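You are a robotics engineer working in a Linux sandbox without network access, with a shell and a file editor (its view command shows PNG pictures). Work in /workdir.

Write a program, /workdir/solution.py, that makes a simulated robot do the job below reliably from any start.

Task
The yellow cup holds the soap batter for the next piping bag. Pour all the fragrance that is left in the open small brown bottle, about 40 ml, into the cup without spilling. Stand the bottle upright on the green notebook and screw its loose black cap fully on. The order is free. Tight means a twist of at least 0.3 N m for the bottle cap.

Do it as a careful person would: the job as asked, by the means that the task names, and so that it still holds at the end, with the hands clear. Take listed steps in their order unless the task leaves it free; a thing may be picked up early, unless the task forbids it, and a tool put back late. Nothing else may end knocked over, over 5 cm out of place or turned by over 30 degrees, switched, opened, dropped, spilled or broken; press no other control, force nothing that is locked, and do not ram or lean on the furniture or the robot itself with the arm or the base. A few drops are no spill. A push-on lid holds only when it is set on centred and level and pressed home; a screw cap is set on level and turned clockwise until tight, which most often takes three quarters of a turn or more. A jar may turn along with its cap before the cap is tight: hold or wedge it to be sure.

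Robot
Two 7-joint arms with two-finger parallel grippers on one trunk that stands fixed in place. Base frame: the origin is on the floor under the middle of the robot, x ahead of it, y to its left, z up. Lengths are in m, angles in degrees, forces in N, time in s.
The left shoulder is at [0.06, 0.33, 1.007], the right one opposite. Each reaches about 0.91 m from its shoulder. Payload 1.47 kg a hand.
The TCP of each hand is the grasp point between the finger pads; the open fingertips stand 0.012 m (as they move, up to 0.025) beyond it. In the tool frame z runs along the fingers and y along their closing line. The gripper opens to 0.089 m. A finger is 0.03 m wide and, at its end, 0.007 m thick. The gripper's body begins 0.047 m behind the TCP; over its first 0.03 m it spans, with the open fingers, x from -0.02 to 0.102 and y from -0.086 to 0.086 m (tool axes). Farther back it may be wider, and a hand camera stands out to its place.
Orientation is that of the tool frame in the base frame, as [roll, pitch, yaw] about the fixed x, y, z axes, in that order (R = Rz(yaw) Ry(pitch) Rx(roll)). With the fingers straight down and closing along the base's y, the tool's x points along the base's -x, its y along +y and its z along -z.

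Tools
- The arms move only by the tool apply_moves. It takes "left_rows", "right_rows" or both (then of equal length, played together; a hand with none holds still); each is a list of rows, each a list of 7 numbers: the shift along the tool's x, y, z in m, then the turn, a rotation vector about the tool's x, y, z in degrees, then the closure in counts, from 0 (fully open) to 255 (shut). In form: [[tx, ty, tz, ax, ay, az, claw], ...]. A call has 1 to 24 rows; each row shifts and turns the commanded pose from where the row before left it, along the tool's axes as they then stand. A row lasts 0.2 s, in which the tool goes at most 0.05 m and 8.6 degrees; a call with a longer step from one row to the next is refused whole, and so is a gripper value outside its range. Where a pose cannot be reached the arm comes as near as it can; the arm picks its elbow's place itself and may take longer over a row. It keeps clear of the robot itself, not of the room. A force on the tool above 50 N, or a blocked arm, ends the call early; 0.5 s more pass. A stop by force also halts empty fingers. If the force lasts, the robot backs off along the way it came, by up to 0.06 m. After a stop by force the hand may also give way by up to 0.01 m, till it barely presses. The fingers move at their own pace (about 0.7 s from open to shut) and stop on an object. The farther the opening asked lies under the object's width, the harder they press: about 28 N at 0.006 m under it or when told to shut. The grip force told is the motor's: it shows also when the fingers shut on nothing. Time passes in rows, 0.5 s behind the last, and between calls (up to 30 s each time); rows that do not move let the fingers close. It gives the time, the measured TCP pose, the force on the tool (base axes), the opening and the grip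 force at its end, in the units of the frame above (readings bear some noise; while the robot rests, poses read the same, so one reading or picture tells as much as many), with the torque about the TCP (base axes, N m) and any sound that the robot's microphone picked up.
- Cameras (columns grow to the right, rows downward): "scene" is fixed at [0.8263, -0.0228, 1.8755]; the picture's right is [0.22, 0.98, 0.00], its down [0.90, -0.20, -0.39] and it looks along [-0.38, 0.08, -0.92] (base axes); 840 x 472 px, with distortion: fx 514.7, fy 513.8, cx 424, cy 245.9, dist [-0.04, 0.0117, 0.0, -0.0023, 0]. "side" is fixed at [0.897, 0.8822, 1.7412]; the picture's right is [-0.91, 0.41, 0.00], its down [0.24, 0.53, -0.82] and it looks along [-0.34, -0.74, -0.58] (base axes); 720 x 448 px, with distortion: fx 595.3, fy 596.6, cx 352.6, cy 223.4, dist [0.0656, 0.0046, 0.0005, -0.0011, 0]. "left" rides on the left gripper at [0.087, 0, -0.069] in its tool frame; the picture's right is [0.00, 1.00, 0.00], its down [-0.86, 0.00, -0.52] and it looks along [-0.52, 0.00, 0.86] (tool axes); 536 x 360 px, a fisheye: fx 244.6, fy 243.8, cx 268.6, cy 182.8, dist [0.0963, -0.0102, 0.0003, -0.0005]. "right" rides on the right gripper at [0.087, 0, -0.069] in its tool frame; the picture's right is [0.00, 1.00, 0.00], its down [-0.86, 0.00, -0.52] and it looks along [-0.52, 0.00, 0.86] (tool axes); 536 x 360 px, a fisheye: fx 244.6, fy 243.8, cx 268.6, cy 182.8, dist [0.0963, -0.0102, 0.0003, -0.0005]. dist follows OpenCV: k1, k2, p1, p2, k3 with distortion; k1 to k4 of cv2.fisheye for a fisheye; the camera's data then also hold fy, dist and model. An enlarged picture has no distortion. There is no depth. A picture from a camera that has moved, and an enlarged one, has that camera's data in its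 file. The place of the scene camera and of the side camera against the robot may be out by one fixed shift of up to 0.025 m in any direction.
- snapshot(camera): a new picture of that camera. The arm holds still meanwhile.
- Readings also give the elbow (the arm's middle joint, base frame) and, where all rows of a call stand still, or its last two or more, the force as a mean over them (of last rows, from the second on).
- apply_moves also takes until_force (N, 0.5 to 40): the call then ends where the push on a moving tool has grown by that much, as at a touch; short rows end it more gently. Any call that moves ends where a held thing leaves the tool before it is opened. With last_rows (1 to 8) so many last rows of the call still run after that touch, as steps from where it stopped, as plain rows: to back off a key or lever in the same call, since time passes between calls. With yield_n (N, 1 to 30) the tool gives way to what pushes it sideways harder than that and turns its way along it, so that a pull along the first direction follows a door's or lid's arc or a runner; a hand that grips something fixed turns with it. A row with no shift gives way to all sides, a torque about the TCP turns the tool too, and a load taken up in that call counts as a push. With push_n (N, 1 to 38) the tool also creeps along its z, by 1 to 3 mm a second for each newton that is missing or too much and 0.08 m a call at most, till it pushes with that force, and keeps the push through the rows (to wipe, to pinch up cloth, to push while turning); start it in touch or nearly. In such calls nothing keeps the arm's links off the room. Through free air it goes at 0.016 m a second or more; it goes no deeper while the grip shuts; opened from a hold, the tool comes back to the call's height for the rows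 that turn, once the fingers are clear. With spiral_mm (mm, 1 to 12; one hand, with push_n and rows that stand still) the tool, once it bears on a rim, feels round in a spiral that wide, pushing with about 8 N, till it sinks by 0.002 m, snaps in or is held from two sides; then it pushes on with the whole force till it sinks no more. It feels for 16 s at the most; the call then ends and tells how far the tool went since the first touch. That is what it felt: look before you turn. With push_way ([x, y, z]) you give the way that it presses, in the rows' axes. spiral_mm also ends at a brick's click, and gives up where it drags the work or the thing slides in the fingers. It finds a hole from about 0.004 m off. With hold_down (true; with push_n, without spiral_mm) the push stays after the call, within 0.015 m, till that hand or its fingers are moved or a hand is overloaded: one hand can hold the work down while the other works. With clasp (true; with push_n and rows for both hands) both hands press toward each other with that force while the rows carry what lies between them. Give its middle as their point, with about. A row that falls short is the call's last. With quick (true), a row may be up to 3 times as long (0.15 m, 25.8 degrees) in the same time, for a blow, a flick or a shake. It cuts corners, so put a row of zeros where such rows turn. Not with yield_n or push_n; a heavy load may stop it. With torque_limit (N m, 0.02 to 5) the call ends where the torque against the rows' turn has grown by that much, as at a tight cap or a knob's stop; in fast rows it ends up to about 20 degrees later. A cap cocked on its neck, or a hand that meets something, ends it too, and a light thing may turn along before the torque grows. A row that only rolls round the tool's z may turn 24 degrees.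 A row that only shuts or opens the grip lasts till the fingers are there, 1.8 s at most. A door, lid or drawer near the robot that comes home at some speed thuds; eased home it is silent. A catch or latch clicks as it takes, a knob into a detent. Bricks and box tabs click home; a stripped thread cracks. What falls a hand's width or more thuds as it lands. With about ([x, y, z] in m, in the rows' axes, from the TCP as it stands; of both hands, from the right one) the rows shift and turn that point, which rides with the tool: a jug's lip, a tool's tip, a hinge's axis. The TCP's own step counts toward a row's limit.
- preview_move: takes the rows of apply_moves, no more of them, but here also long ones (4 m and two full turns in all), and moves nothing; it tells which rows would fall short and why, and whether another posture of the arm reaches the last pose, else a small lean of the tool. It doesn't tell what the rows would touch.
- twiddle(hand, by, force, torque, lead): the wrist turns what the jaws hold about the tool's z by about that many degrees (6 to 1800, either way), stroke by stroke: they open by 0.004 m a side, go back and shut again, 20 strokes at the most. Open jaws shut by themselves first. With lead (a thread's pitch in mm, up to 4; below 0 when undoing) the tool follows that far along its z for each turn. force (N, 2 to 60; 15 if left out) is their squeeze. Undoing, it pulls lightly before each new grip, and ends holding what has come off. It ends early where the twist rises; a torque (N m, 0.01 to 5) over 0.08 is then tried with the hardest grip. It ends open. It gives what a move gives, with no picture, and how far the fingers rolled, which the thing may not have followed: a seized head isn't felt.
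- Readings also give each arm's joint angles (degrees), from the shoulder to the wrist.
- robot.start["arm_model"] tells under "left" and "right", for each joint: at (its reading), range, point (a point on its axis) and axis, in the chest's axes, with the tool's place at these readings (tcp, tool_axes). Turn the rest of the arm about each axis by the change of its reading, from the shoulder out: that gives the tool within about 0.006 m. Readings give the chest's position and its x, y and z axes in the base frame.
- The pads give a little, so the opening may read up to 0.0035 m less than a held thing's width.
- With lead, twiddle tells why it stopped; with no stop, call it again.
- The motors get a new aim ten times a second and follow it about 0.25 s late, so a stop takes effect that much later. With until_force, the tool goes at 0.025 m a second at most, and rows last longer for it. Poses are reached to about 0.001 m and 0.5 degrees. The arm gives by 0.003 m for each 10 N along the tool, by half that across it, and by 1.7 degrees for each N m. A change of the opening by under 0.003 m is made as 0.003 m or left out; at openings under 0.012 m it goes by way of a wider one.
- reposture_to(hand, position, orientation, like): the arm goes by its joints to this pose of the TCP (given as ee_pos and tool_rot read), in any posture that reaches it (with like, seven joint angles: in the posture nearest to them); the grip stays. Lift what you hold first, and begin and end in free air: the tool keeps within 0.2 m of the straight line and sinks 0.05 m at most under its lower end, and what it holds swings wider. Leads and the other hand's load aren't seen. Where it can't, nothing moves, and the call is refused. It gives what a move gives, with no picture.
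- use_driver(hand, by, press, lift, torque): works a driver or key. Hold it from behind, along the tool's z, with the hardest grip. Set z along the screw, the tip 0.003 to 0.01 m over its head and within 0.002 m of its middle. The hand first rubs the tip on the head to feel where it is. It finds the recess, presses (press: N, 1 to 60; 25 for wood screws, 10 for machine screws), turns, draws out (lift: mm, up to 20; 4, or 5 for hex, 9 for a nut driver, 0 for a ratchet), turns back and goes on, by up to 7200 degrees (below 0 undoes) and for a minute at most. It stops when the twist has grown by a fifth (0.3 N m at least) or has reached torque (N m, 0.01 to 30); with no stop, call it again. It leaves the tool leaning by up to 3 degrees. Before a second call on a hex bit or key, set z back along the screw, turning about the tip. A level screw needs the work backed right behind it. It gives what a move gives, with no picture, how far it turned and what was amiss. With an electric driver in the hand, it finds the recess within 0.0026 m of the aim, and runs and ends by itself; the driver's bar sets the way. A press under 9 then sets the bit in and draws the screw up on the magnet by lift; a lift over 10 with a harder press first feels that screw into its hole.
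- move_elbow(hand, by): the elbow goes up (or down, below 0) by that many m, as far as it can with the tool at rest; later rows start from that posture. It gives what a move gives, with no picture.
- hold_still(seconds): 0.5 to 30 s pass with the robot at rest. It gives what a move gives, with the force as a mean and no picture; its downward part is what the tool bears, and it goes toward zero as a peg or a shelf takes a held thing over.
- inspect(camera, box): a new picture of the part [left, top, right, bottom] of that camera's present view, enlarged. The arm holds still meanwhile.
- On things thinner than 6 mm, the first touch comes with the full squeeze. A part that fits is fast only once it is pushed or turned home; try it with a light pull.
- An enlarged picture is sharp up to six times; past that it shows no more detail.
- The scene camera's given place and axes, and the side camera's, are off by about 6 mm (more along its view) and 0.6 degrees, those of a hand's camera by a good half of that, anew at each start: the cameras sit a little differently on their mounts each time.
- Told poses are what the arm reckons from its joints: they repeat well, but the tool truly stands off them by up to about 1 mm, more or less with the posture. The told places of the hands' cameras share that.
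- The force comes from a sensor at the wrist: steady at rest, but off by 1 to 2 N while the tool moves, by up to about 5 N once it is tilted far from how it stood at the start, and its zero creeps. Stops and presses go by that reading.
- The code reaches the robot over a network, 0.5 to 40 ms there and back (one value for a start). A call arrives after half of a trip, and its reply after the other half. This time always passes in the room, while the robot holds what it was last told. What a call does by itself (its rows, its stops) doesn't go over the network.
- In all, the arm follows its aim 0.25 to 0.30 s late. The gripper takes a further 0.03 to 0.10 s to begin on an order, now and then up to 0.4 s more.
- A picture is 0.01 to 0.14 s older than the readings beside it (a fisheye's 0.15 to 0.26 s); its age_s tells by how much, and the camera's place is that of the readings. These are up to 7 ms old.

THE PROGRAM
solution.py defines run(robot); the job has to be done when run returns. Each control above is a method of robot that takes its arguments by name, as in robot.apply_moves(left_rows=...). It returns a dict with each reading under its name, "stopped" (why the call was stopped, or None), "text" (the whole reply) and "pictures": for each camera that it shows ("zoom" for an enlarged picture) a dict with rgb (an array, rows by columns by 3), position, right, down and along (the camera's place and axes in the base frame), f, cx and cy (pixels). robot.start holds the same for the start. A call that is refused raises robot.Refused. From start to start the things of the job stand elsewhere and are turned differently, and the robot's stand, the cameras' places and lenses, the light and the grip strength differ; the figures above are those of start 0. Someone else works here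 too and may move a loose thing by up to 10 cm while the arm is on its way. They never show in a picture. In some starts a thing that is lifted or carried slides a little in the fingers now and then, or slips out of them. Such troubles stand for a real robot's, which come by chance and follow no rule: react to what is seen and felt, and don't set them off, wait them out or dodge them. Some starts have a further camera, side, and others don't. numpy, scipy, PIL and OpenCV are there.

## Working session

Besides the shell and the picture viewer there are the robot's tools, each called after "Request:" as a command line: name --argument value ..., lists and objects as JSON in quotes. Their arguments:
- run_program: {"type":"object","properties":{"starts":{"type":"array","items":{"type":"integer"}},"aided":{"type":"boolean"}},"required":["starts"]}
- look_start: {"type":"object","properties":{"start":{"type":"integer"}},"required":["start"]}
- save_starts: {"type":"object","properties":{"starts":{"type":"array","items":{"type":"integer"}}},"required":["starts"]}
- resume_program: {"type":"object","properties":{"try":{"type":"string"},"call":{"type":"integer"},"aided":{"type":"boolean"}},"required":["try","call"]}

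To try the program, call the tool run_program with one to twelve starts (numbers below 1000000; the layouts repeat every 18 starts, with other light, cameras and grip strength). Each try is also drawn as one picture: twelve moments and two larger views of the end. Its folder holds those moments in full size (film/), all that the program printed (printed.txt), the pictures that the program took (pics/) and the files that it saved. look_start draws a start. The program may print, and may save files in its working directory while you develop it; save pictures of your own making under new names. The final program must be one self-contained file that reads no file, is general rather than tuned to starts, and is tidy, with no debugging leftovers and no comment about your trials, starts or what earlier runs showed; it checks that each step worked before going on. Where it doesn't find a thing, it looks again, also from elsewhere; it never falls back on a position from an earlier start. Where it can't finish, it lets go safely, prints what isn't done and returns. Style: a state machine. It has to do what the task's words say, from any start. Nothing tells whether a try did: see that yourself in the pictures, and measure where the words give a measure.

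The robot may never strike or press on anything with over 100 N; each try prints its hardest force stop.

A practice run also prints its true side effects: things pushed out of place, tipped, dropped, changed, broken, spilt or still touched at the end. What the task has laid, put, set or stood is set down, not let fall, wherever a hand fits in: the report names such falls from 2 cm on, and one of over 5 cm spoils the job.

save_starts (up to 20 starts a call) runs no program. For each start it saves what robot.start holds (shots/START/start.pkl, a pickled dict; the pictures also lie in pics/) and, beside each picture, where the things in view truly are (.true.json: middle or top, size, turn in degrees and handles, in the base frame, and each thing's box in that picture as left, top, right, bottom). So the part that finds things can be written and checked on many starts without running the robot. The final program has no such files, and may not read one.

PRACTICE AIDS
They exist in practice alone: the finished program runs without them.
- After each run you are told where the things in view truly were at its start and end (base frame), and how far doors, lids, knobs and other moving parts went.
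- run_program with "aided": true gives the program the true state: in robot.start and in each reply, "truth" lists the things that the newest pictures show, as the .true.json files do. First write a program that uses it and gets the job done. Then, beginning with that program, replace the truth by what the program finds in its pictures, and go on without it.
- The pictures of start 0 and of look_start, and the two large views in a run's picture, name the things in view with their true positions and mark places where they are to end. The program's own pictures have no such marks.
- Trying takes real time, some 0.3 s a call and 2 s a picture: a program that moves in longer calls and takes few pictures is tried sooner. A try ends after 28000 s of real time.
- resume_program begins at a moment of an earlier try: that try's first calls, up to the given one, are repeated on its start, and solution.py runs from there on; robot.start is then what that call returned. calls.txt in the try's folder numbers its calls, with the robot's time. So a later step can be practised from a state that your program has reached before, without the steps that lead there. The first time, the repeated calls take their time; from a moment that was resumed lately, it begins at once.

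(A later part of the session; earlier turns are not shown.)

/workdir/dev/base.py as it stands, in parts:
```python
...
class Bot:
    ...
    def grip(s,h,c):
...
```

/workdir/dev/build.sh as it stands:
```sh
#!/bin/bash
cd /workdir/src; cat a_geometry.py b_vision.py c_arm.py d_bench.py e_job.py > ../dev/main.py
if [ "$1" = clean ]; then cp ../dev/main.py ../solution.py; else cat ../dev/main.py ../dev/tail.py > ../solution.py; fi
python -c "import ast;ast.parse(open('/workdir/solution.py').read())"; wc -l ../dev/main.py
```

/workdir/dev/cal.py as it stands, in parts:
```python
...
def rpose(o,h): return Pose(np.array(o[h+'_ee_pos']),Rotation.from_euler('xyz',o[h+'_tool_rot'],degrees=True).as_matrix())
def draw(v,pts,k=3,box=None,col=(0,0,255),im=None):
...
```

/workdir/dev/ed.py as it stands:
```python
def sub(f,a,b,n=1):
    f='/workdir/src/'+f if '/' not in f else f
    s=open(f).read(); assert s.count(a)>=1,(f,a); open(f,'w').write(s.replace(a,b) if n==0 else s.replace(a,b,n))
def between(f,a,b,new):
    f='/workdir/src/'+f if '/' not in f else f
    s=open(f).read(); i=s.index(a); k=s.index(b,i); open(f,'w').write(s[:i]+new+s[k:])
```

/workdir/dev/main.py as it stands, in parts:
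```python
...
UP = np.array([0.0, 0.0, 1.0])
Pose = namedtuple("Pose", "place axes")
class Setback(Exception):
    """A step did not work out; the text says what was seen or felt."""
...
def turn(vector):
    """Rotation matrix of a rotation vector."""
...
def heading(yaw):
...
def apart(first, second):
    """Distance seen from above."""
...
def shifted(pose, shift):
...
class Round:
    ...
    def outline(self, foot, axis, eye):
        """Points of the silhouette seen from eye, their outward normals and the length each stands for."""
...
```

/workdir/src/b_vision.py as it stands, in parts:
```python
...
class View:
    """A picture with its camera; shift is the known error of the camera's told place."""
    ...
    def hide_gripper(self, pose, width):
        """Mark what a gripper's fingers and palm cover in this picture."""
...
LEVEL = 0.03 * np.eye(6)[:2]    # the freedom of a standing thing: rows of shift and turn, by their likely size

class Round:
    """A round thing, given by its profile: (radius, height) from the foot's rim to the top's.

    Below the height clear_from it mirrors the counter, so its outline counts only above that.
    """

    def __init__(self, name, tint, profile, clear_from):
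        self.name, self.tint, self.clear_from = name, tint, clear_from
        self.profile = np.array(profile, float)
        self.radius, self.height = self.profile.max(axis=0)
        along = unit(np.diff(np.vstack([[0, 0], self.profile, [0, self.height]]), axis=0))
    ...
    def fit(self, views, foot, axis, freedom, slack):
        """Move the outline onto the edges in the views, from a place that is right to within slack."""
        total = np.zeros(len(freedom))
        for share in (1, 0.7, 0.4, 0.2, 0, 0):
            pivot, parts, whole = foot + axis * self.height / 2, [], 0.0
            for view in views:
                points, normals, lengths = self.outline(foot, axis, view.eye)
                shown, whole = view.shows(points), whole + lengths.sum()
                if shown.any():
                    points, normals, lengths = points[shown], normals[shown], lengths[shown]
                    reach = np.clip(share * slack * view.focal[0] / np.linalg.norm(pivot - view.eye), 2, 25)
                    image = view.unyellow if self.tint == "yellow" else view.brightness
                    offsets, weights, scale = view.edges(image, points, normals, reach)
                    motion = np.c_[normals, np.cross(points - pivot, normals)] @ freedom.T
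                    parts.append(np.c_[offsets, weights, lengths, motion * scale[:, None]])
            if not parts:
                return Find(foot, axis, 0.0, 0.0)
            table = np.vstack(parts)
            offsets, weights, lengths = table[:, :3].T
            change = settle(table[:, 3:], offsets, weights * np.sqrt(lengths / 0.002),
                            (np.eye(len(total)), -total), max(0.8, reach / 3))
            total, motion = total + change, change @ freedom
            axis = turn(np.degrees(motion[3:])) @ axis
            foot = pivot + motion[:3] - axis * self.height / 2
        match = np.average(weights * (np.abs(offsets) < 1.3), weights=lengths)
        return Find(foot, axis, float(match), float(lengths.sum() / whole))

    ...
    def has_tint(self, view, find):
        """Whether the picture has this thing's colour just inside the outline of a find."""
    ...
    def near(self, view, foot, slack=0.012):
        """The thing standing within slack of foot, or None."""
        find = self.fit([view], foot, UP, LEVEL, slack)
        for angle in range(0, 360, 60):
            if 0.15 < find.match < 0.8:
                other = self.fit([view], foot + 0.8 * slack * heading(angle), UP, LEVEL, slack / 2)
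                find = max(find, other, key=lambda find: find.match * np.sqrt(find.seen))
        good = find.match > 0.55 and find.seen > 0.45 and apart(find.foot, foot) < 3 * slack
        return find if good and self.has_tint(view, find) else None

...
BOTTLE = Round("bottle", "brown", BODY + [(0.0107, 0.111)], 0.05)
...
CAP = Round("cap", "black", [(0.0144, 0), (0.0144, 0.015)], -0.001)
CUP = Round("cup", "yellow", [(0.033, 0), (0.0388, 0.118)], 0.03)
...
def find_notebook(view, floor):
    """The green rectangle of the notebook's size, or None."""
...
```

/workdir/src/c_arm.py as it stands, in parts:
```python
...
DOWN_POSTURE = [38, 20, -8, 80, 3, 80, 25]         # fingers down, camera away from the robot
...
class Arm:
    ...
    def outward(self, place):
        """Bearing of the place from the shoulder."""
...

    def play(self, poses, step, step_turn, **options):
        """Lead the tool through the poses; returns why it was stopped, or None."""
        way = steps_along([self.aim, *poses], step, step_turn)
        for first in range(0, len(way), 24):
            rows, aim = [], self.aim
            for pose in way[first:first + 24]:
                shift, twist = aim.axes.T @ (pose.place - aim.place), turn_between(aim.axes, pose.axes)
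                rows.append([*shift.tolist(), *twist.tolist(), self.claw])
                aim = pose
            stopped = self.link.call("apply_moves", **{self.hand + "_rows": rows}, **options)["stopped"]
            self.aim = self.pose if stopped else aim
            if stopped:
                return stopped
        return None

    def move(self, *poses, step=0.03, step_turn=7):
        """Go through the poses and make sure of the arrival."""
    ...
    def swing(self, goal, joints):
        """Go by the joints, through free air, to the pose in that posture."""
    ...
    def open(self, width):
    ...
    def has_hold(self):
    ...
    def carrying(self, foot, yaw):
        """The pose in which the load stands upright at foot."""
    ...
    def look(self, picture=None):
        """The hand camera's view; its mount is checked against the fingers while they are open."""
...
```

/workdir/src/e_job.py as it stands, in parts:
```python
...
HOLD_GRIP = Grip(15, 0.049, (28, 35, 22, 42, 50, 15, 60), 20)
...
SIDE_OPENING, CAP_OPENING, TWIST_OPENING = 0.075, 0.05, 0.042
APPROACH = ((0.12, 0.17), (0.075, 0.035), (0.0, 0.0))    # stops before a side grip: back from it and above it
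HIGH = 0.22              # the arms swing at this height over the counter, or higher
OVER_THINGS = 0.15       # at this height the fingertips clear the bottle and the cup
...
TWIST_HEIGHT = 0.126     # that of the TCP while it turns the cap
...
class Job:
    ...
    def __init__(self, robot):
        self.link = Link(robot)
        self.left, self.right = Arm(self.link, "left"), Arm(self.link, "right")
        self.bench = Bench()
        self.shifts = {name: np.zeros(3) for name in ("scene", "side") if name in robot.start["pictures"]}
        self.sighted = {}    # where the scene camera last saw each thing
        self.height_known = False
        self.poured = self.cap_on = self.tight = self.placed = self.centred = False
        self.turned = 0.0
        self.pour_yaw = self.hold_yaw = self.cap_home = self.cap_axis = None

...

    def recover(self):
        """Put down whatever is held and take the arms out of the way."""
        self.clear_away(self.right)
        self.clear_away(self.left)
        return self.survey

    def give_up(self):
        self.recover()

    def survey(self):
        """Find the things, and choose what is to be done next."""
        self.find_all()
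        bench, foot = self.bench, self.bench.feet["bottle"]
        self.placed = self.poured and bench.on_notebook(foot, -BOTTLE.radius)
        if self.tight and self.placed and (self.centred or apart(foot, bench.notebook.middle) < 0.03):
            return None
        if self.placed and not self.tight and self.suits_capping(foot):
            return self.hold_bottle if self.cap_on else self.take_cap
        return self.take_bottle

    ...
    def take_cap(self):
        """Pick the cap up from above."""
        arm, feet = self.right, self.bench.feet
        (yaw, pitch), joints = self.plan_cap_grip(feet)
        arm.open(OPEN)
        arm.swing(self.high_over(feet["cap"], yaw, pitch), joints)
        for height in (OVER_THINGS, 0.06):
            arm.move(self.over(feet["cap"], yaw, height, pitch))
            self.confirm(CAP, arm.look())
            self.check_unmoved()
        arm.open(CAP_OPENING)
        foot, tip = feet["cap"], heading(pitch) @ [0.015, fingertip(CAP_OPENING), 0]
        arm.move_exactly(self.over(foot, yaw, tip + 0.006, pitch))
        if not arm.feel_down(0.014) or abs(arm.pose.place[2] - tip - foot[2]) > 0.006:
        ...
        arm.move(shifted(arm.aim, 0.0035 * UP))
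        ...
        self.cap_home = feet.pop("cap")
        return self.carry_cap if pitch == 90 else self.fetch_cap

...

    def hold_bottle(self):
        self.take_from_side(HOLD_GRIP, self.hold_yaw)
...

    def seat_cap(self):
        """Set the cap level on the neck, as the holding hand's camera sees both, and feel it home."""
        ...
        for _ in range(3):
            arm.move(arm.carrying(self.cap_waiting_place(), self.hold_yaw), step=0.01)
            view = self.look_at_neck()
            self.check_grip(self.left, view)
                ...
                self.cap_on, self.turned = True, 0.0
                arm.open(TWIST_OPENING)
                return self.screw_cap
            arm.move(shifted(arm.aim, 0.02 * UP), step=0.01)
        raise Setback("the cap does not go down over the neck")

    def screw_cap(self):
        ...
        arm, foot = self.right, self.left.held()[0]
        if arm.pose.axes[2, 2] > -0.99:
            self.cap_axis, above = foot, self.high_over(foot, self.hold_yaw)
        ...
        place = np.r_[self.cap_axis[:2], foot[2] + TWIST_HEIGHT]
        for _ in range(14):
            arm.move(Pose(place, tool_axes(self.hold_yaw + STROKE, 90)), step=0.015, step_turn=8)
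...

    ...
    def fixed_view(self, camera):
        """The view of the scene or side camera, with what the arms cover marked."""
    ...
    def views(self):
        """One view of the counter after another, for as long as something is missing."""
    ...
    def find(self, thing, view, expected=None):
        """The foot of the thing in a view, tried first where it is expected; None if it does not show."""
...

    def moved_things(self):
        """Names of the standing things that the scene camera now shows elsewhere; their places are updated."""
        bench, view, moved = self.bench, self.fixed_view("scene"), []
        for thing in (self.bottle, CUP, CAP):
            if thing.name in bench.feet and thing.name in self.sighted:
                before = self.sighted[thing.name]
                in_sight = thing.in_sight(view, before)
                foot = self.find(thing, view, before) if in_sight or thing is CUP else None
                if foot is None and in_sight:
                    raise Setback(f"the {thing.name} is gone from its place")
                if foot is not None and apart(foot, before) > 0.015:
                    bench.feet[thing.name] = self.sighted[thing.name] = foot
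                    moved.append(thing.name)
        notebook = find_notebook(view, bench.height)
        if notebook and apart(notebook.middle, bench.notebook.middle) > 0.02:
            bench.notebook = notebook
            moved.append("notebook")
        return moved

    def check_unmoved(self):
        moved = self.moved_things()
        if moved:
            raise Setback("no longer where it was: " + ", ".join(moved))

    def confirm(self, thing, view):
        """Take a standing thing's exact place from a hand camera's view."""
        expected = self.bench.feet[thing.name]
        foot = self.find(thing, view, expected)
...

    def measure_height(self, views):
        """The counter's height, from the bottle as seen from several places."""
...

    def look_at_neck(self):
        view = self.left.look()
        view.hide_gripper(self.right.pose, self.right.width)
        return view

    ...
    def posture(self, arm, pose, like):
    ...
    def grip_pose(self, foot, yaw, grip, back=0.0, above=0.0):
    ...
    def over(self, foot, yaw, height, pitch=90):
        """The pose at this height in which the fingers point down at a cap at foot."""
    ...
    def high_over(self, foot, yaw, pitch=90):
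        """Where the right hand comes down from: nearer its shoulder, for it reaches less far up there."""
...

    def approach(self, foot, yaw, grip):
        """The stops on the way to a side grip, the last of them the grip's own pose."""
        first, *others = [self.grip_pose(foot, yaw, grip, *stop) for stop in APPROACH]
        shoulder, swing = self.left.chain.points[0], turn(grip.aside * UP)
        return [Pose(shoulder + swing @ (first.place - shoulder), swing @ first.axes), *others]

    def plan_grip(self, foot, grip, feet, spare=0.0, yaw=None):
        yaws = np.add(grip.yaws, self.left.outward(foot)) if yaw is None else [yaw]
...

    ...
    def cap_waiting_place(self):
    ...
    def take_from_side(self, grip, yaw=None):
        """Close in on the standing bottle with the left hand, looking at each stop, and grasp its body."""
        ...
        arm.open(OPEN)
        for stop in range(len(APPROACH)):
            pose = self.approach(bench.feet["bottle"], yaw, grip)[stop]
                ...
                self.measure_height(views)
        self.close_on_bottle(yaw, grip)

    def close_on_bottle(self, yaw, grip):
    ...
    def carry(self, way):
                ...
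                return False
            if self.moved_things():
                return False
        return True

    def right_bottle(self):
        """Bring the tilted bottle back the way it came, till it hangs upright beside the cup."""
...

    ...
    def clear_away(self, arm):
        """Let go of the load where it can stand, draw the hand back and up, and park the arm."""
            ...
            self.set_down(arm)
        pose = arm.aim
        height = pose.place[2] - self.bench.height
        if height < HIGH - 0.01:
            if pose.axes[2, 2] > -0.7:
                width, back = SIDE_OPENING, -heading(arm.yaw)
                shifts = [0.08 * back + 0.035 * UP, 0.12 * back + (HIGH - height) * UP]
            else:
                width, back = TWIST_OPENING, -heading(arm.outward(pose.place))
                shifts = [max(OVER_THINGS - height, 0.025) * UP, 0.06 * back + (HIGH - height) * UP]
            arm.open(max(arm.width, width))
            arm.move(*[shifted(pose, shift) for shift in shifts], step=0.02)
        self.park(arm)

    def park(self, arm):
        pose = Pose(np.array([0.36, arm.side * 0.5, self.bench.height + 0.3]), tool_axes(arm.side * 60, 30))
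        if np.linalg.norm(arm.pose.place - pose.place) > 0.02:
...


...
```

View /workdir/m0.png

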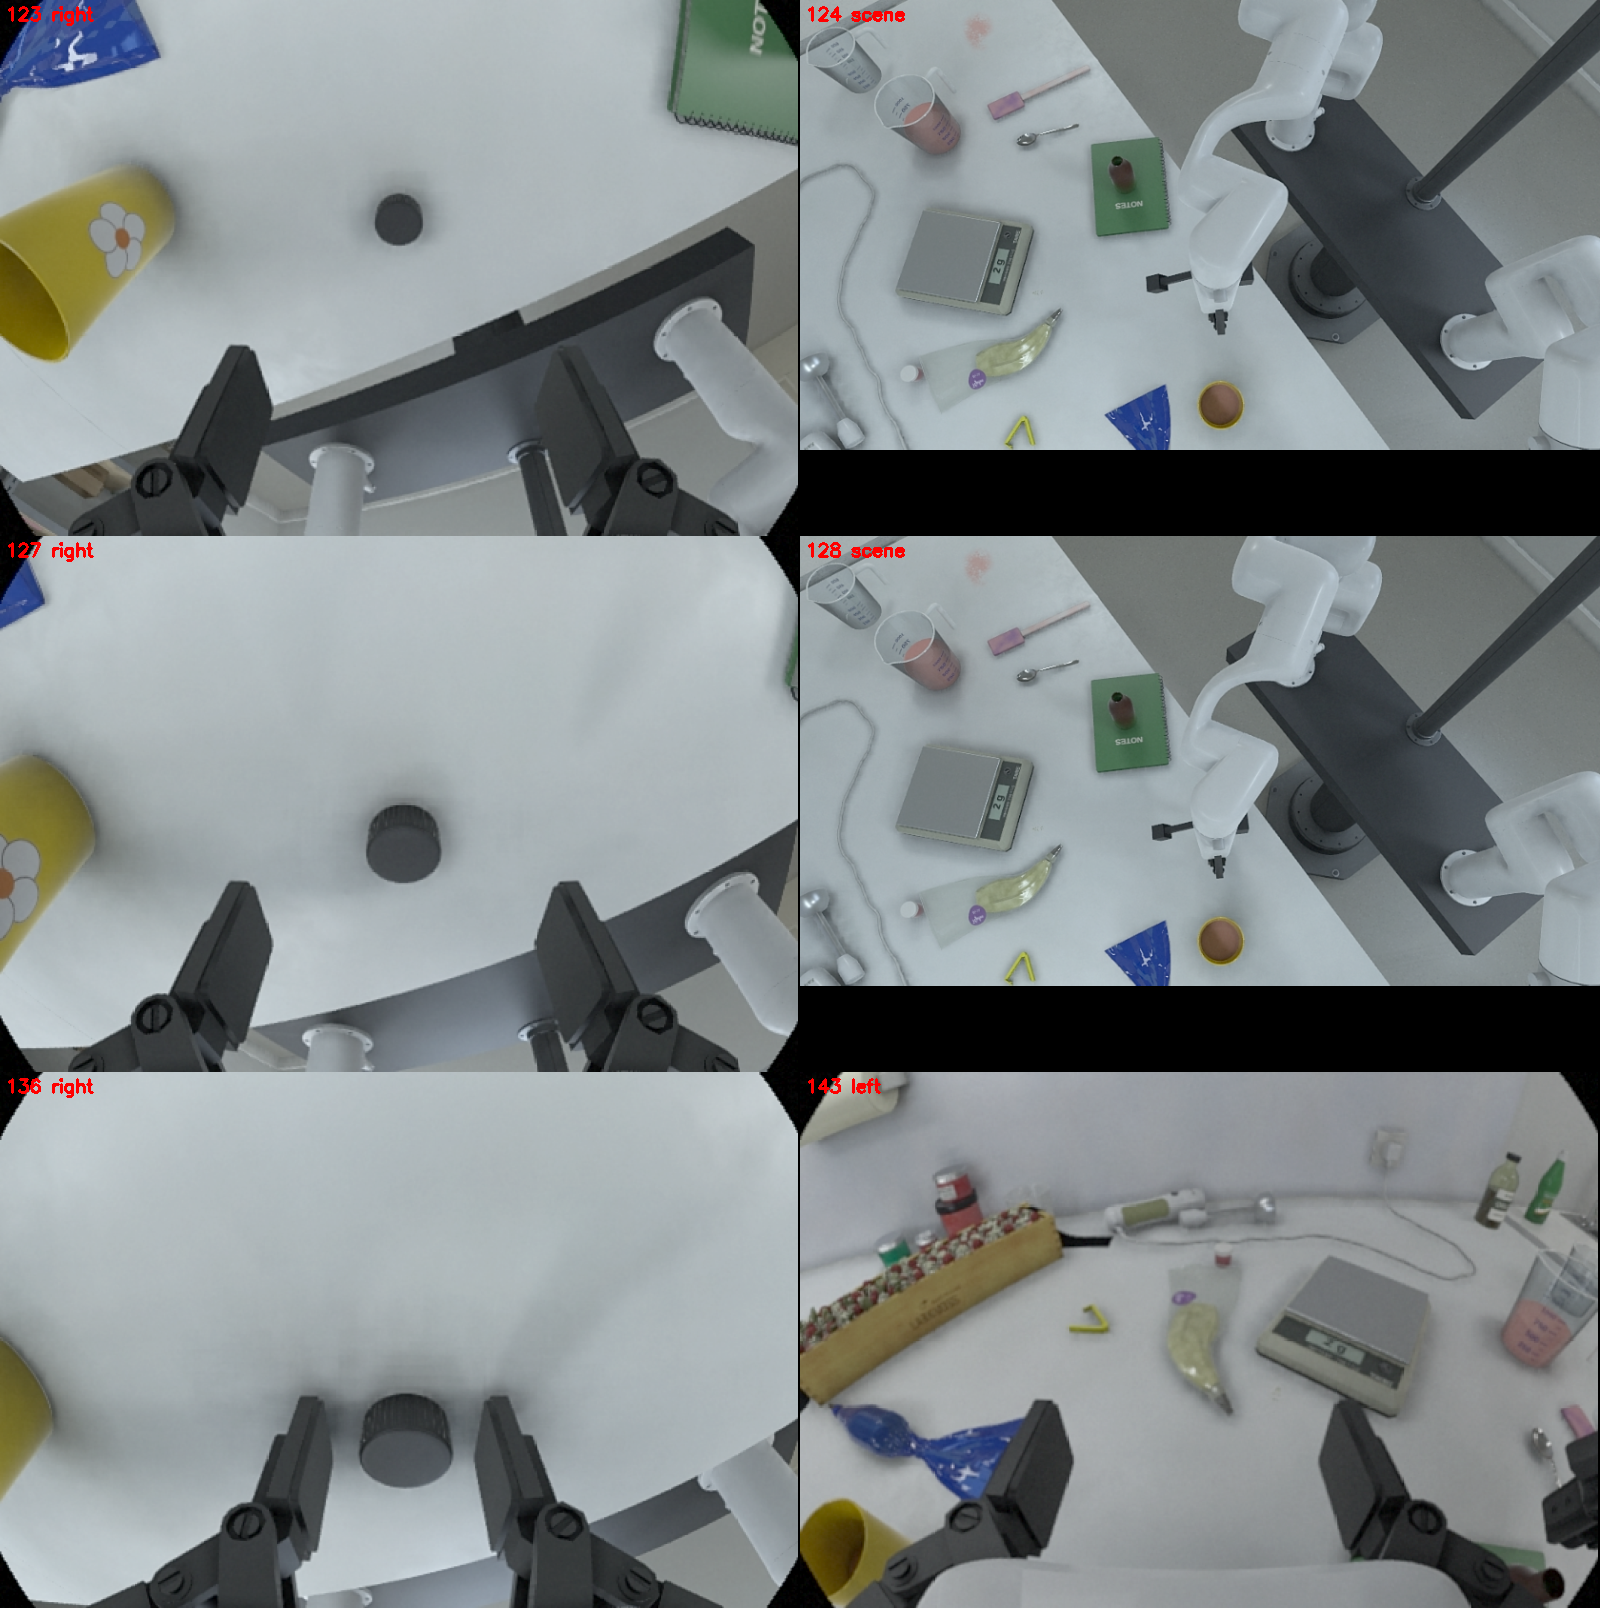

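View /workdir/runs/019_start1/film.png

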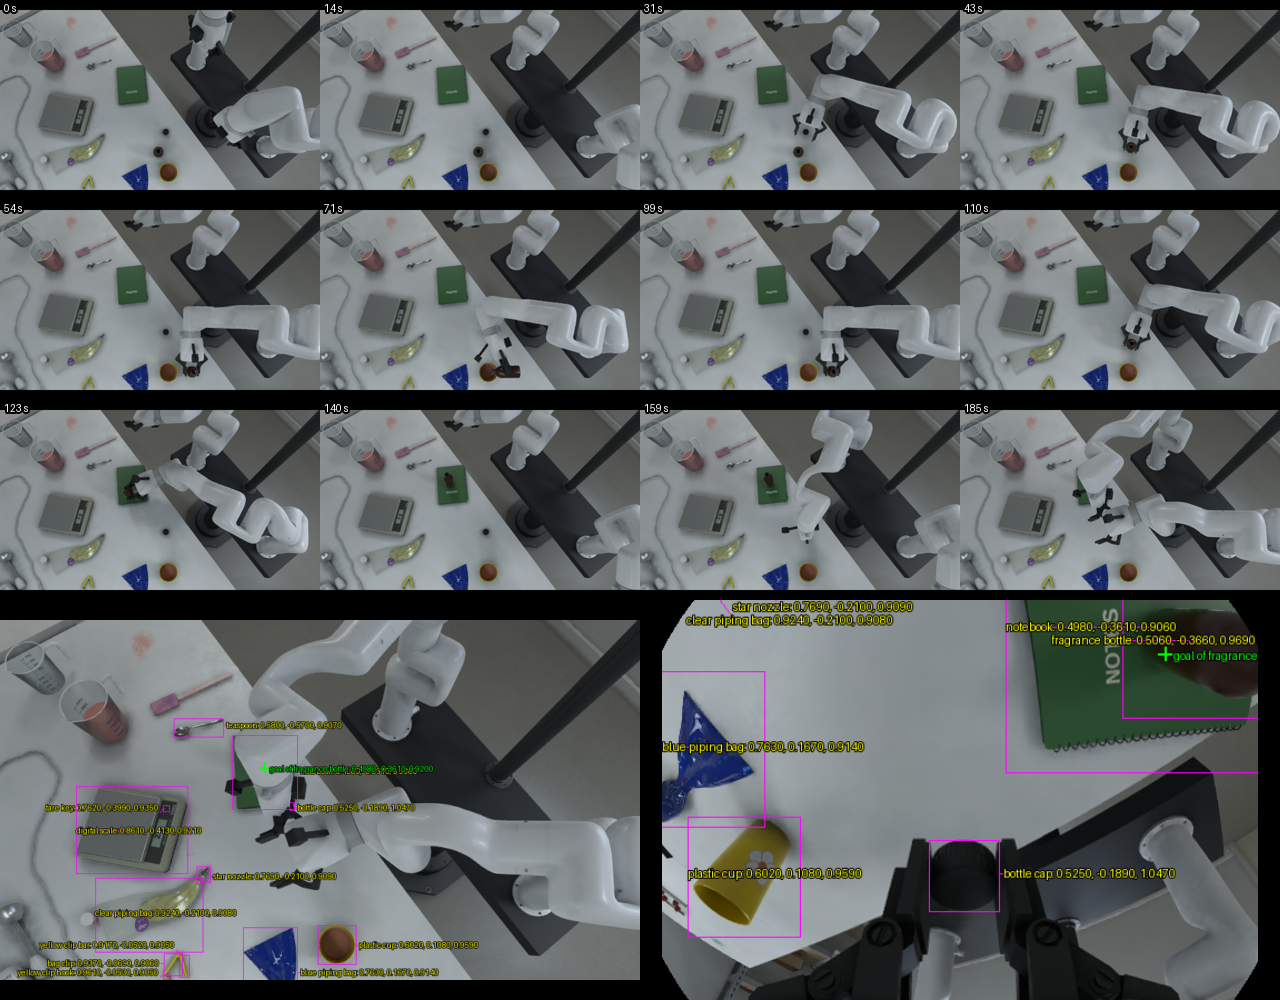

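```bash
cd /workdir/dev; python - <<'E'
from ed import *
f='e_job.py'
sub(f,'APPROACH = ((0.12, 0.17), (0.075, 0.035), (0.0, 0.0))','APPROACH = ((0.13, 0.17), (0.125, 0.07), (0.07, 0.03), (0.0, 0.0))')
between(f,'    def recover','    def give_up','''    def recover(self):
        """Put down whatever is held and take the arms out of the way, the last to have come going first."""
        if self.cap_hand_waits:
            self.wait_behind_neck()
        self.clear_away(self.left)
        self.cap_hand_waits = False
        self.clear_away(self.right)
        return self.survey

''')
sub(f,'''        self.turned = 0.0
''','''        self.cap_hand_waits = False    # whether the right hand is over the bottle
        self.turned = 0.0
''')
between(f,'    def hold_bottle','    def seat_cap','''    def reach_over_cap(self):
        """Bring the empty right hand to just behind a cap that is on but not tight."""
        arm, foot = self.right, self.bench.feet["bottle"]
        above = self.high_over(foot, self.hold_yaw)
        arm.swing(above, self.posture(arm, above, DOWN_POSTURE))
        self.wait_behind_neck()
        return self.hold_bottle

    def hold_bottle(self):
        self.cap_hand_waits = True
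        self.take_from_side(HOLD_GRIP, self.hold_yaw)
        return self.screw_cap if self.cap_on else self.seat_cap

''')
sub(f,'return self.hold_bottle if self.cap_on else self.take_cap','return self.reach_over_cap if self.cap_on else self.take_cap')
sub(f,'''            arm.move(arm.carrying(self.cap_waiting_place(), self.hold_yaw), step=0.01)
''','''            self.wait_behind_neck()
''')
sub(f,'''                arm.open(TWIST_OPENING)
                return self.screw_cap
            arm.move(shifted(arm.aim, 0.02 * UP), step=0.01)
''','''                arm.open(TWIST_OPENING)
                return self.screw_cap
''')
between(f,"        if arm.pose.axes[2, 2] > -0.99:","        for _ in range(14)",'''        place = np.r_[(foot if self.cap_axis is None else self.cap_axis)[:2], foot[2] + TWIST_HEIGHT]
        self.cap_axis = None
        if arm.width > CAP_OPENING:
            arm.open(TWIST_OPENING)
            arm.move(self.over(foot, self.hold_yaw, OVER_THINGS))
''')
sub(f,'''    def right_bottle''','''    def wait_behind_neck(self):
        """Raise the right hand off the neck and stop just behind it, clear of the left hand's way."""
        arm, waiting = self.right, self.cap_waiting_place()
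        if arm.has_hold():
            pose = arm.carrying(waiting, self.hold_yaw)
        else:
            arm.open(max(arm.width, TWIST_OPENING))
            pose = self.over(waiting, self.hold_yaw, 0.025)
        arm.move(shifted(arm.aim, max(pose.place[2] - arm.aim.place[2], 0) * UP), pose, step=0.01)

    def right_bottle''')
between(f,'        for stop in range(len(APPROACH)):','        self.close_on_bottle(yaw, grip)','''        arm.swing(self.approach(bench.feet["bottle"], yaw, grip)[0], joints)
        for stop in range(1 if grip.aside else 0, len(APPROACH)):
            arm.move(self.approach(bench.feet["bottle"], yaw, grip)[stop], step=0.02)
            views.append(self.left_view())
            self.confirm(self.bottle, views[-1])
            cup = CUP.near(views[-1], bench.feet["cup"])
            if cup and min(cup.seen, cup.match) > 0.85:
                bench.feet["cup"] = cup.foot
            if stop < 3:
                self.check_unmoved()
            if stop == 1:
                arm.open(SIDE_OPENING)
            if stop == 2 and not self.height_known:
                self.measure_height(views)
''')
sub(f,'''    def look_at_neck(self):
        view = self.left.look()
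        view.hide_gripper(self.right.pose, self.right.width)
''','''    def left_view(self):
        view = self.left.look()
        if self.cap_hand_waits:
            view.hide_gripper(self.right.pose, self.right.width)
''')
sub(f,'view = self.look_at_neck()','view = self.left_view()')
between(f,'    def approach(','    def plan_grip','''    def approach(self, foot, yaw, grip):
        """The stops on the way to a side grip, the last of them the grip's own pose."""
        first, *others = [self.grip_pose(foot, yaw, grip, *stop) for stop in APPROACH]
        return [self.left.swung(first, grip.aside), *others]

''')
sub('c_arm.py','''    def play(self''','''    def swung(self, pose, angle):
        """The pose turned about the vertical through the shoulder."""
        shoulder, rotation = self.chain.points[0], turn(angle * UP)
        return Pose(shoulder + rotation @ (pose.place - shoulder), rotation @ pose.axes)

    def play(self''')
between(f,'        pose = arm.aim\n        height =','    def park','''        pose = arm.aim
        rise = self.bench.height + HIGH - pose.place[2]
        if rise > 0.02 and pose.axes[2, 2] > -0.7:
            back = -heading(arm.yaw) * np.clip((rise - 0.1) / 0.04, 0, 1)
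            way = [shifted(pose, 0.07 * back + min(rise, 0.03) * UP), shifted(pose, 0.125 * back + min(rise, 0.07) * UP),
                   arm.swung(shifted(pose, 0.13 * back + rise * UP), HOLD_GRIP.aside * self.cap_hand_waits)]
            arm.open(max(arm.width, SIDE_OPENING))
            arm.move(*way[0 if rise > 0.12 else 2:], step=0.02)
        elif rise > 0.02:
            inward = -0.06 * heading(arm.outward(pose.place))
            arm.open(max(arm.width, TWIST_OPENING))
            arm.move(shifted(pose, max(rise + OVER_THINGS - HIGH, 0.015) * UP), shifted(pose, inward + rise * UP), step=0.02)
        self.park(arm)

''')
sub('/workdir/dev/tail.py','fetch_cap ','fetch_cap reach_over_cap ')
E
./build.sh; python p1.py | cut -c1-150
```

```text
1379 ../dev/main.py
0 grip 22 m60 [yaw 55 len 0.36] [yaw -6 len 0.42] off 0.000 cap -13 90 n4 hold -13 m52 [0.009 0.023 0.005] q7 69 3.1 0.3s
1 grip 34 m14 [yaw 55 len 0.23] [yaw -22 len 0.58] off 0.000 cap -29 90 n4 hold -29 m52 [0.01  0.022 0.005] q7 70 2.9 0.3s
2 grip 19 m61 [yaw 55 len 0.36] [yaw -12 len 0.63] off 0.001 cap -19 90 n4 hold -19 m52 [0.009 0.023 0.005] q7 69 3.4 0.2s
3 grip 23 m60 [yaw 55 len 0.41] [yaw -15 len 0.63] off 0.000 cap -22 90 n4 hold -22 m52 [0.009 0.023 0.005] q7 76 3.6 0.2s
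4 grip 16 m21 [yaw 55 len 0.29] [yaw -21 len 0.55] off 0.000 cap -28 90 n4 hold -28 m30 [0.01  0.023 0.005] q7 74 5.4 0.4s
5 grip 18 m60 [yaw 55 len 0.27] [yaw -10 len 0.45] off 0.000 cap -17 90 n2 hold -17 m30 [0.009 0.023 0.005] q7 81 3.1 0.2s
6 grip 25 m61 [yaw 55 len 0.39] [yaw -11 len 0.65] off 0.000 cap -18 90 n4 hold -18 m52 [0.009 0.023 0.005] q7 82 3.3 0.2s
7 grip 20 m61 [yaw 55 len 0.35] [yaw -17 len 0.72] off 0.000 cap -24 90 n4 hold -24 m52 [0.01  0.022 0.005] q7 67 4.4 0.2s
8 grip 27 m53 [yaw 55 len 0.28] [yaw -16 len 0.63] off 0.000 cap -23 90 n4 hold -23 m30 [0.009 0.023 0.005] q7 75 2.6 0.2s
9 grip 18 m61 [yaw 55 len 0.29] [yaw -17 len 0.66] off 0.000 cap -24 90 n4 hold -24 m30 [0.01  0.022 0.005] q7 68 4.1 0.2s
10 grip 16 m61 [yaw 55 len 0.40] [yaw -18 len 0.61] off 0.000 cap -25 90 n4 hold -25 m52 [0.009 0.023 0.005] q7 88 5.1 0.2s
11 grip 19 m60 [yaw 55 len 0.30] [yaw -18 len 0.61] off 0.000 cap -25 90 n4 hold -25 m52 [0.01  0.023 0.005] q7 69 3.9 0.3s
12 grip 17 m61 [yaw 55 len 0.30] [yaw -13 len 0.58] off 0.000 cap -20 90 n4 hold -20 m52 [0.009 0.023 0.005] q7 71 4.6 0.2s
13 grip 25 m45 [yaw 55 len 0.35] [yaw -11 len 0.55] off 0.000 cap -18 90 n4 hold -18 m52 [0.01  0.023 0.005] q7 63 4.0 0.4s
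14 grip 14 m60 [yaw 55 len 0.30] [yaw -16 len 0.55] off 0.000 cap -23 90 n4 hold -23 m30 [0.01  0.023 0.005] q7 68 3.3 0.4s
15 grip 23 m60 [yaw 55 len 0.28] [yaw -14 len 0.59] off 0.000 cap -21 90 n4 hold -21 m52 [0.009 0.023 0.005] q7 71 4.2 0.3s
16 grip 18 m29 [yaw 55 len 0.33] [yaw -20 len 0.56] off 0.000 cap -27 90 n4 hold -27 m30 [0.01  0.023 0.005] q7 75 4.4 0.4s
17 grip 9 m61 [yaw 55 len 0.30] [yaw -13 len 0.45] off 0.000 cap -20 90 n4 hold -20 m30 [0.009 0.023 0.005] q7 74 4.6 0.3s
```

```bash
cd /workdir/dev; python - <<'E'
from ed import *
f='e_job.py'
between(f,'        pose = arm.aim\n        rise =','    def park','''        pose, top = arm.aim, self.bench.height + HIGH
        if pose.place[2] < top - 0.02:
            from_side = pose.axes[2, 2] > -0.7
            if from_side and self.cap_hand_waits:
                way = self.approach(self.bench.feet["bottle"], self.hold_yaw, HOLD_GRIP)[::-1]
            else:
                high = shifted(pose, (top - pose.place[2]) * UP)
                inward = heading(arm.outward(pose.place)) * (0 if from_side else -0.06)
                way = [shifted(high, (OVER_THINGS + 0.005 - HIGH) * UP), shifted(high, inward)]
            arm.open(max(arm.width, SIDE_OPENING if from_side else TWIST_OPENING))
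            arm.move(*[stop for stop in way if stop.place[2] > pose.place[2] + 0.01], step=0.02)
        self.park(arm)

''')
between(f,'    def moved_things','    def confirm','''    def moved_things(self):
        """The things that the scene camera now shows elsewhere, with their new places."""
        bench, view, moved = self.bench, self.fixed_view("scene"), {}
        for thing in (self.bottle, CUP, CAP):
            if thing.name in bench.feet and thing.name in self.sighted:
                before = self.sighted[thing.name]
                in_sight = thing.in_sight(view, before)
                foot = self.find(thing, view, before) if in_sight or thing is CUP else None
                if foot is None and in_sight:
                    raise Setback(f"the {thing.name} is gone from its place")
                if foot is not None and apart(foot, before) > 0.015:
                    moved[thing.name] = foot
        notebook = find_notebook(view, bench.height)
        if notebook and apart(notebook.middle, bench.notebook.middle) > 0.02:
            moved["notebook"] = notebook
        return moved

    def check_unmoved(self):
        moved = self.moved_things()
        if moved:
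            raise Setback("no longer where it was: " + ", ".join(moved))

''')
sub(f,'''            if self.moved_things():
                return False
''','''            moved = self.moved_things()
            if moved:
                self.bench.notebook = moved.pop("notebook", self.bench.notebook)
                self.bench.feet.update(moved)
                self.sighted.update(moved)
                return False
''')
E
./build.sh
```

```text
1380 ../dev/main.py
```

Request:
run_program --starts '[1]' --aided true

```text
start 1: the program ran to its end; ended at 353 s after 364 calls; force stops 0; side effects: none; picture: runs/020_start1/film.png
truly, at the start (base frame, m): fragrance bottle middle [0.587, 0.013, 0.956], turned 63.0 degrees; plastic cup middle [0.602, 0.108, 0.959], turned -22.0 degrees; notebook middle [0.498, -0.361, 0.906], turned -28.0 degrees; bottle cap middle [0.5, -0.05, 0.908], turned -90.0 degrees
truly, at the end (base frame, m): fragrance bottle middle [0.587, 0.013, 0.956], turned 63.0 degrees; plastic cup middle [0.602, 0.108, 0.959], turned -22.0 degrees; notebook middle [0.498, -0.361, 0.906], turned -28.0 degrees; teaspoon middle [0.58, -0.57, 0.907], turned -15.0 degrees; silicone spatula middle [0.537, -0.68, 0.904], turned -6.0 degrees
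truly, parts that move: yellow clip bar turns from 0 (shut) to 60 (open) degrees: 52 at the start, 52 to 52 on the way, 52 at the end; tare key slides from 0 (shut) to 2 (open) mm: -0 at the start, -0 to -0 on the way, -0 at the end; yellow clip hook turns from 0 (shut) to 20 (open) degrees: -0 at the start, -0 to -0 on the way, -0 at the end
2] tilt 0
  confirm bottle err [ 1.5  1.4 -1.2] tilt 0
take_bottle: the bottle is not where it was seen
# recover 89 t 92.2
# survey 94 t 99.6
# take_bottle 101 t 105.2
  confirm bottle err [-0.2  0.5 -1.2] tilt 0
  confirm bottle err [-0.2  0.7 -1.2] tilt 0
  confirm bottle err [ 1.1  1.1 -1.2] tilt 0
take_bottle: the bottle is not where it was seen
# recover 119 t 120.4
# survey 124 t 127.8
# take_bottle 131 t 133.6
  confirm bottle err [-0.1  0.5 -1.2] tilt 0
  confirm bottle err [ 0.4  1.0 -1.2] tilt 0
  confirm bottle err [ 1.2  1.3 -1.2] tilt 0
take_bottle: the bottle is not where it was seen
# recover 149 t 148.7
# survey 154 t 156.2
# take_bottle 161 t 161.7
  confirm bottle err [-0.1  0.5 -1.2] tilt 0
  confirm bottle err [ 0.2  0.8 -1.2] tilt 0
  confirm bottle err [ 0.8  1.0 -1.2] tilt 0
take_bottle: the bottle is not where it was seen
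# recover 179 t 177.1
# survey 184 t 184.5
# take_bottle 191 t 190.3
  confirm bottle err [-0.3  0.5 -1.2] tilt 0
  confirm bottle err [ 0.4  0.9 -1.2] tilt 0
  confirm bottle err [ 1.2  1.2 -1.2] tilt 0
take_bottle: the bottle is not where it was seen
# recover 209 t 205.5
# survey 214 t 213.0
# take_bottle 221 t 218.9
  confirm bottle err [-0.2  0.5 -1.2] tilt 0
  confirm bottle err [ 0.2  0.7 -1.2] tilt 0
  confirm bottle err [ 1.1  1.1 -1.2] tilt 0
take_bottle: the bottle is not where it was seen
# recover 239 t 234.1
# survey 244 t 241.7
# take_bottle 251 t 248.7
  confirm bottle err [-0.3  0.6 -1.2] tilt 0
  confirm bottle err [ 0.4  0.8 -1.2] tilt 0
  confirm bottle err [ 1.1  1.2 -1.2] tilt 0
take_bottle: the bottle is not where it was seen
# recover 269 t 262.4
# survey 274 t 271.4
# take_bottle 281 t 276.9
  confirm bottle err [-0.1  0.6 -1.2] tilt 0
  confirm bottle err [ 0.1  0.7 -1.2] tilt 0
  confirm bottle err [ 1.1  1.0 -1.2] tilt 0
take_bottle: the bottle is not where it was seen
# recover 299 t 291.2
# survey 304 t 298.7
# take_bottle 311 t 304.3
  confirm bottle err [ 0.0  0.7 -1.2] tilt 0
  confirm bottle err [ 0.3  0.7 -1.2] tilt 0
  confirm bottle err [ 1.2  1.4 -1.2] tilt 0
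take_bottle: the bottle is not where it was seen
# recover 329 t 318.2
# survey 334 t 325.6
# take_bottle 341 t 331.9
  confirm bottle err [-0.0  0.5 -1.2] tilt 0
  confirm bottle err [ 0.3  0.7 -1.2] tilt 0
  confirm bottle err [ 1.5  1.6 -1.2] tilt 0
take_bottle: the bottle is not where it was seen
# recover 359 t 345.7
Not done: pouring the fragrance; screwing the cap tight; standing the bottle on the notebook.
cpu 21
```

```bash
cd /workdir/dev; python - <<'E'
from ed import *
f='b_vision.py'
between(f,'LEVEL = ','\n\nclass Round','')
sub(f,'''        find = self.fit([view], foot, UP, LEVEL, slack)
''','''        freedom = np.eye(3, 6) * [[0.03], [0.03], [0.01 * self.height]]
        find = self.fit([view], foot, UP, freedom, slack)
''')
sub(f,'UP, LEVEL, slack / 2)','UP, freedom, slack / 2)')
sub(f,'return find if good and self.has_tint(view, find) else None','return find._replace(foot=np.r_[find.foot[:2], foot[2]]) if good and self.has_tint(view, find) else None')
sub(f,'''        """Move the outline onto the edges in the views, from a place that is right to within slack."""''','''        """Move the outline onto the edges in the views, from a place that is right to within slack.

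        Each row of freedom is a shift and a turn that the thing may have made, by its likely size.
        """''')
E
./build.sh; cat > q4.py <<'E'
from main import *
import pickle,glob
from cal import draw, rpose
np.set_printoptions(precision=1,suppress=True)
for run in ('019_start1','020_start1'):
  for n,c,rd,o in pickle.load(open(f'../runs/{run}/log.pkl','rb')):
    if c!='left' or n>60: continue
    p=rpose(rd,'left'); v=View(o['pictures'][c],p.axes@[-0.0002,0.0009,-0.0063]); v.hide_gripper(p,rd['left_gripper_width']); out=str(n)
    for T,ft in ((BOTTLE,[0.587,0.013]),(CUP,[0.602,0.108])):
      if T is BOTTLE and rd['left_gripper_width']<0.06: continue
      for z in (0.898,0.9,0.902):
        f=T.near(v,np.array([*ft,z])); out+=' | '+('%s %.2f'%((f.foot[:2]-ft)*1000,f.match) if f else 'none')
    print(out)
E
python q4.py
```

```text
1383 ../dev/main.py
9 | none | none | none | none | none | none
15 | [1.  0.8] 1.00 | [-0.4 -0.1] 0.94 | [-1.8 -1. ] 0.90 | [0.7 1. ] 0.93 | [-0.2 -0.4] 0.93 | [-1.5 -2.6] 0.85
20 | [2.3 1.5] 0.87 | [0.8 0.4] 0.85 | [-0.2 -0.3] 0.81 | [0.5 0.1] 0.93 | [ 0.5 -0. ] 0.94 | [ 0.3 -0.3] 0.92
25 | [ 0.2 -0.5] 0.82 | [ 0.1 -0.6] 0.81 | [ 0.1 -0.6] 0.83 | [ 0.4 -0.6] 0.93 | [ 0.4 -0.6] 0.93 | [ 0.4 -0.6] 0.93
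32 | [ 0.3 -0.5] 0.94 | [ 0.3 -0.6] 0.94 | [ 0.2 -0.6] 0.94
36 | [-0.2 -0.4] 0.87 | [-0.4 -0.5] 0.88 | [-0.5 -0.6] 0.87
40 | [-0.7 -0.5] 0.94 | [-0.8 -0.5] 0.94 | [-0.9 -0.5] 0.91
43 | [-0.6 -0.5] 0.93 | [-0.7 -0.5] 0.93 | [-0.8 -0.5] 0.92
52 | [0.8 0.5] 0.73 | [0.5 0.2] 0.73 | [-0.1 -0.4] 0.73
55 | [-0.1  0.1] 0.91 | [-0.2  0.1] 0.91 | [-0.2 -0.1] 0.91
58 | [-0.2  0.5] 0.86 | [-0.1  0.6] 0.83 | [-0.2  0.4] 0.91
9 | none | none | none | none | none | none
16 | [1.5 0.8] 0.94 | [ 0.1 -0.1] 0.93 | [-1.4 -1. ] 0.90 | [1.4 1. ] 0.94 | [ 0.2 -0.7] 0.90 | [-1.3 -3.2] 0.80
20 | [2.6 1.7] 0.96 | [0.7 0.5] 0.95 | [-2.1 -1.1] 0.85 | [1.2 0.9] 0.94 | [0.9 0.4] 0.94 | [ 0.5 -0.1] 0.93
25 | [1.7 0.7] 0.88 | [ 0.6 -0.1] 0.80 | [-0.5 -0.8] 0.83 | [ 0.7 -0.2] 0.95 | [ 0.6 -0.3] 0.95 | [ 0.4 -0.5] 0.95
29 | [-0.1 -0.4] 0.81 | [-0.1 -0.4] 0.81 | [-0.2 -0.5] 0.81 | [ 0.2 -0.3] 0.94 | [ 0.2 -0.4] 0.94 | [ 0.1 -0.4] 0.94
39 | none | none | none | none | none | none
46 | [1.  0.8] 0.94 | [-0.5 -0.2] 0.94 | [-2.1 -1.1] 0.86 | [1.1 1.2] 0.93 | [-0.2 -0.9] 0.87 | [-1.7 -3.3] 0.77
50 | [2.5 1.8] 0.97 | [0.6 0.6] 0.94 | [-2. -1.] 0.87 | [1.  0.7] 0.94 | [0.7 0.3] 0.94 | [ 0.4 -0.1] 0.92
55 | [1.8 1.3] 0.86 | [0.4 0.4] 0.83 | [-0.6 -0.2] 0.82 | [0.6 0.3] 0.95 | [0.4 0.1] 0.95 | [ 0.3 -0.1] 0.95
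59 | [-0.1 -0.4] 0.83 | [-0.1 -0.5] 0.83 | [-0.2 -0.5] 0.83 | [ 0.2 -0.4] 0.93 | [ 0.2 -0.5] 0.93 | [ 0.2 -0.5] 0.93
```

Request:
run_program --starts '[1]' --aided true

```text
start 1: the program ran to its end; ended at 349 s after 219 calls; force stops 0; side effects: fragrance/cap is still touched; picture: runs/021_start1/film.png
truly, at the start (base frame, m): fragrance bottle middle [0.587, 0.013, 0.956], turned 63.0 degrees; plastic cup middle [0.602, 0.108, 0.959], turned -22.0 degrees; notebook middle [0.498, -0.361, 0.906], turned -28.0 degrees; bottle cap middle [0.5, -0.05, 0.908], turned -90.0 degrees
truly, at the end (base frame, m): fragrance bottle middle [0.504, -0.368, 0.969], turned 7.0 degrees; plastic cup middle [0.602, 0.108, 0.959], turned -22.0 degrees; notebook middle [0.498, -0.361, 0.906], turned -28.0 degrees; bottle cap middle [0.5, -0.055, 0.917], turned -90.0 degrees; star nozzle middle [0.769, -0.21, 0.909], turned -163.0 degrees; blue piping bag middle [0.763, 0.167, 0.914]; yellow clip bar middle [0.917, -0.052, 0.905], turned to 52.0 degrees (shut 0.0, open 60.0); tare key middle [0.762, -0.399, 0.935], slid to -0.0 (shut 0.0, open 0.002); bag clip middle [0.937, -0.069, 0.906], turned 25.0 degrees; clear piping bag middle [0.924, -0.21, 0.908]
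truly, parts that move: yellow clip bar turns from 0 (shut) to 60 (open) degrees: 52 at the start, 52 to 52 on the way, 52 at the end; tare key slides from 0 (shut) to 2 (open) mm: -0 at the start, -0 to -0 on the way, -0 at the end; yellow clip hook turns from 0 (shut) to 20 (open) degrees: -0 at the start, -0 to -0 on the way, -0 at the end; top right unit drawer slides from 0 (shut) to 475 (open) mm: 0 at the start, 0 to 0 on the way, 0 at the end
# begin 0 t 0.0
# recover 0 t 0.0
# survey 4 t 14.3
# take_bottle 11 t 19.9
  confirm bottle err [-0.3  0.3  0.0] tilt 0
  confirm bottle err [0.8 1.0 0.0] tilt 0
  confirm bottle err [1.0 0.7 0.0] tilt 0
  height 0.8995 True [ 0.3  0.5 -6.5] 0.92
  confirm bottle err [-0.2 -0.1 -0.5] tilt 0
# carry_to_cup 33 t 39.4
  grip 36 l [-44.6  -0.0  24.0] 20 err [-0.1 -0.7 -0.0] tilt 0 w 0.0467
# pour 45 t 49.3
  confirm cup err [-1.1 -0.2 -0.5] tilt 0
lighter 0.6166666666666666
# carry_to_notebook 85 t 103.3
  feel True z 0.9630 foot 0.9129
  down {'cup': [601, 108, 900], 'cap': [501, -54, 900], 'bottle': [503, -367, 913]}
# recover 116 t 131.2
# survey 121 t 138.8
# take_cap 122 t 138.8
  confirm cap err [ 2.2 -1.5 -0.5] tilt 0
  confirm cap err [ 1.6 -0.8 -0.5] tilt 0
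  feel True z 0.9225 
  confirm cap err [ 1.3 -0.5 -0.5] tilt 0
# carry_cap 141 t 156.5
# hold_bottle 143 t 164.4
  confirm bottle err [ 3.2 -0.7 -0.5] tilt 0
  confirm bottle err [ 2.7 -0.2 -0.5] tilt 0
  confirm bottle err [ 0.6  0.7 -0.5] tilt 0
# seat_cap 161 t 183.6
  grip 164 l [-45.3  -0.0  19.4] 15 err [ 0.4  0.1 -0.5] tilt 0 w 0.0454
  grip 164 r [-9.8 -2.1 69.0] 90 err [ -6.2   4.8 -42.6] tilt 0 w 0.0288
seat_cap: the cap has slid to the very edge of the pads
# recover 164 t 185.5
  feel True z 0.9613 foot 0.9125
  down {'bottle': [503, -367, 913], 'cup': [603, 107, 900]}
  feel False z 0.9389 foot 0.8699
recover: the cap meets no ground
# recover 175 t 214.9
  feel False z 0.9382 foot 0.8692
recover: the cap meets no ground
# recover 179 t 227.1
  feel False z 0.9378 foot 0.8688
recover: the cap meets no ground
# recover 183 t 239.2
  feel False z 0.9375 foot 0.8685
recover: the cap meets no ground
# recover 187 t 251.4
  feel False z 0.9372 foot 0.8682
recover: the cap meets no ground
# recover 191 t 263.6
  feel False z 0.9366 foot 0.8676
recover: the cap meets no ground
# recover 195 t 275.8
  feel False z 0.9362 foot 0.8672
recover: the cap meets no ground
# recover 199 t 288.0
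  feel False z 0.9362 foot 0.8672
recover: the cap meets no ground
# recover 203 t 300.2
  feel False z 0.9360 foot 0.8670
recover: the cap meets no ground
# recover 207 t 312.4
  feel False z 0.9358 foot 0.8668
recover: the cap meets no ground
# recover 211 t 324.6
  feel False z 0.9358 foot 0.8668
recover: the cap meets no ground
# recover 215 t 336.8
  feel False z 0.9353 foot 0.8663
give_up: the cap meets no ground
Not done: screwing the cap tight.
cpu 10
```

```bash
cd /workdir/dev; cat > q6.py <<'E'
from main import *
import pickle,glob
from cal import draw, rpose
np.set_printoptions(precision=1,suppress=True)
ims=[]
for n,c,rd,o in pickle.load(open(f'../runs/021_start1/log.pkl','rb')):
    if c!='left' or not 143<n<170: continue
    p=rpose(rd,'left'); v=View(o['pictures'][c],p.axes@[0.0003,0.0005,-0.0065]); v.hide_gripper(p,rd['left_gripper_width']); v.hide_gripper(rpose(rd,'right'),rd['right_gripper_width'])
    t=[t for t in o['truth'] if t['name']=='bottle cap']
    q=rpose(rd,'right'); ft=q.place+q.axes@[0,0,0.0262]
    print(n,t and t[0]['centre'],ft*1000); ims.append(cv2.resize(draw(v,CAP.outline(ft,UP,v.eye)[0],2),None,fx=0.8,fy=0.8))
cv2.imwrite('../m0.png',np.vstack([np.hstack(ims[:2]),np.hstack(ims[2:4])]))
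E
python q6.py
```

```text
148 [0.53, -0.387, 1.047] [ 531.6 -388.5 1039.1]
153 [0.53, -0.387, 1.047] [ 531.6 -388.5 1039.1]
157 [0.53, -0.387, 1.047] [ 531.5 -388.5 1039.1]
164 [0.527, -0.38, 1.047] [ 528.3 -381.8 1039.2]
```

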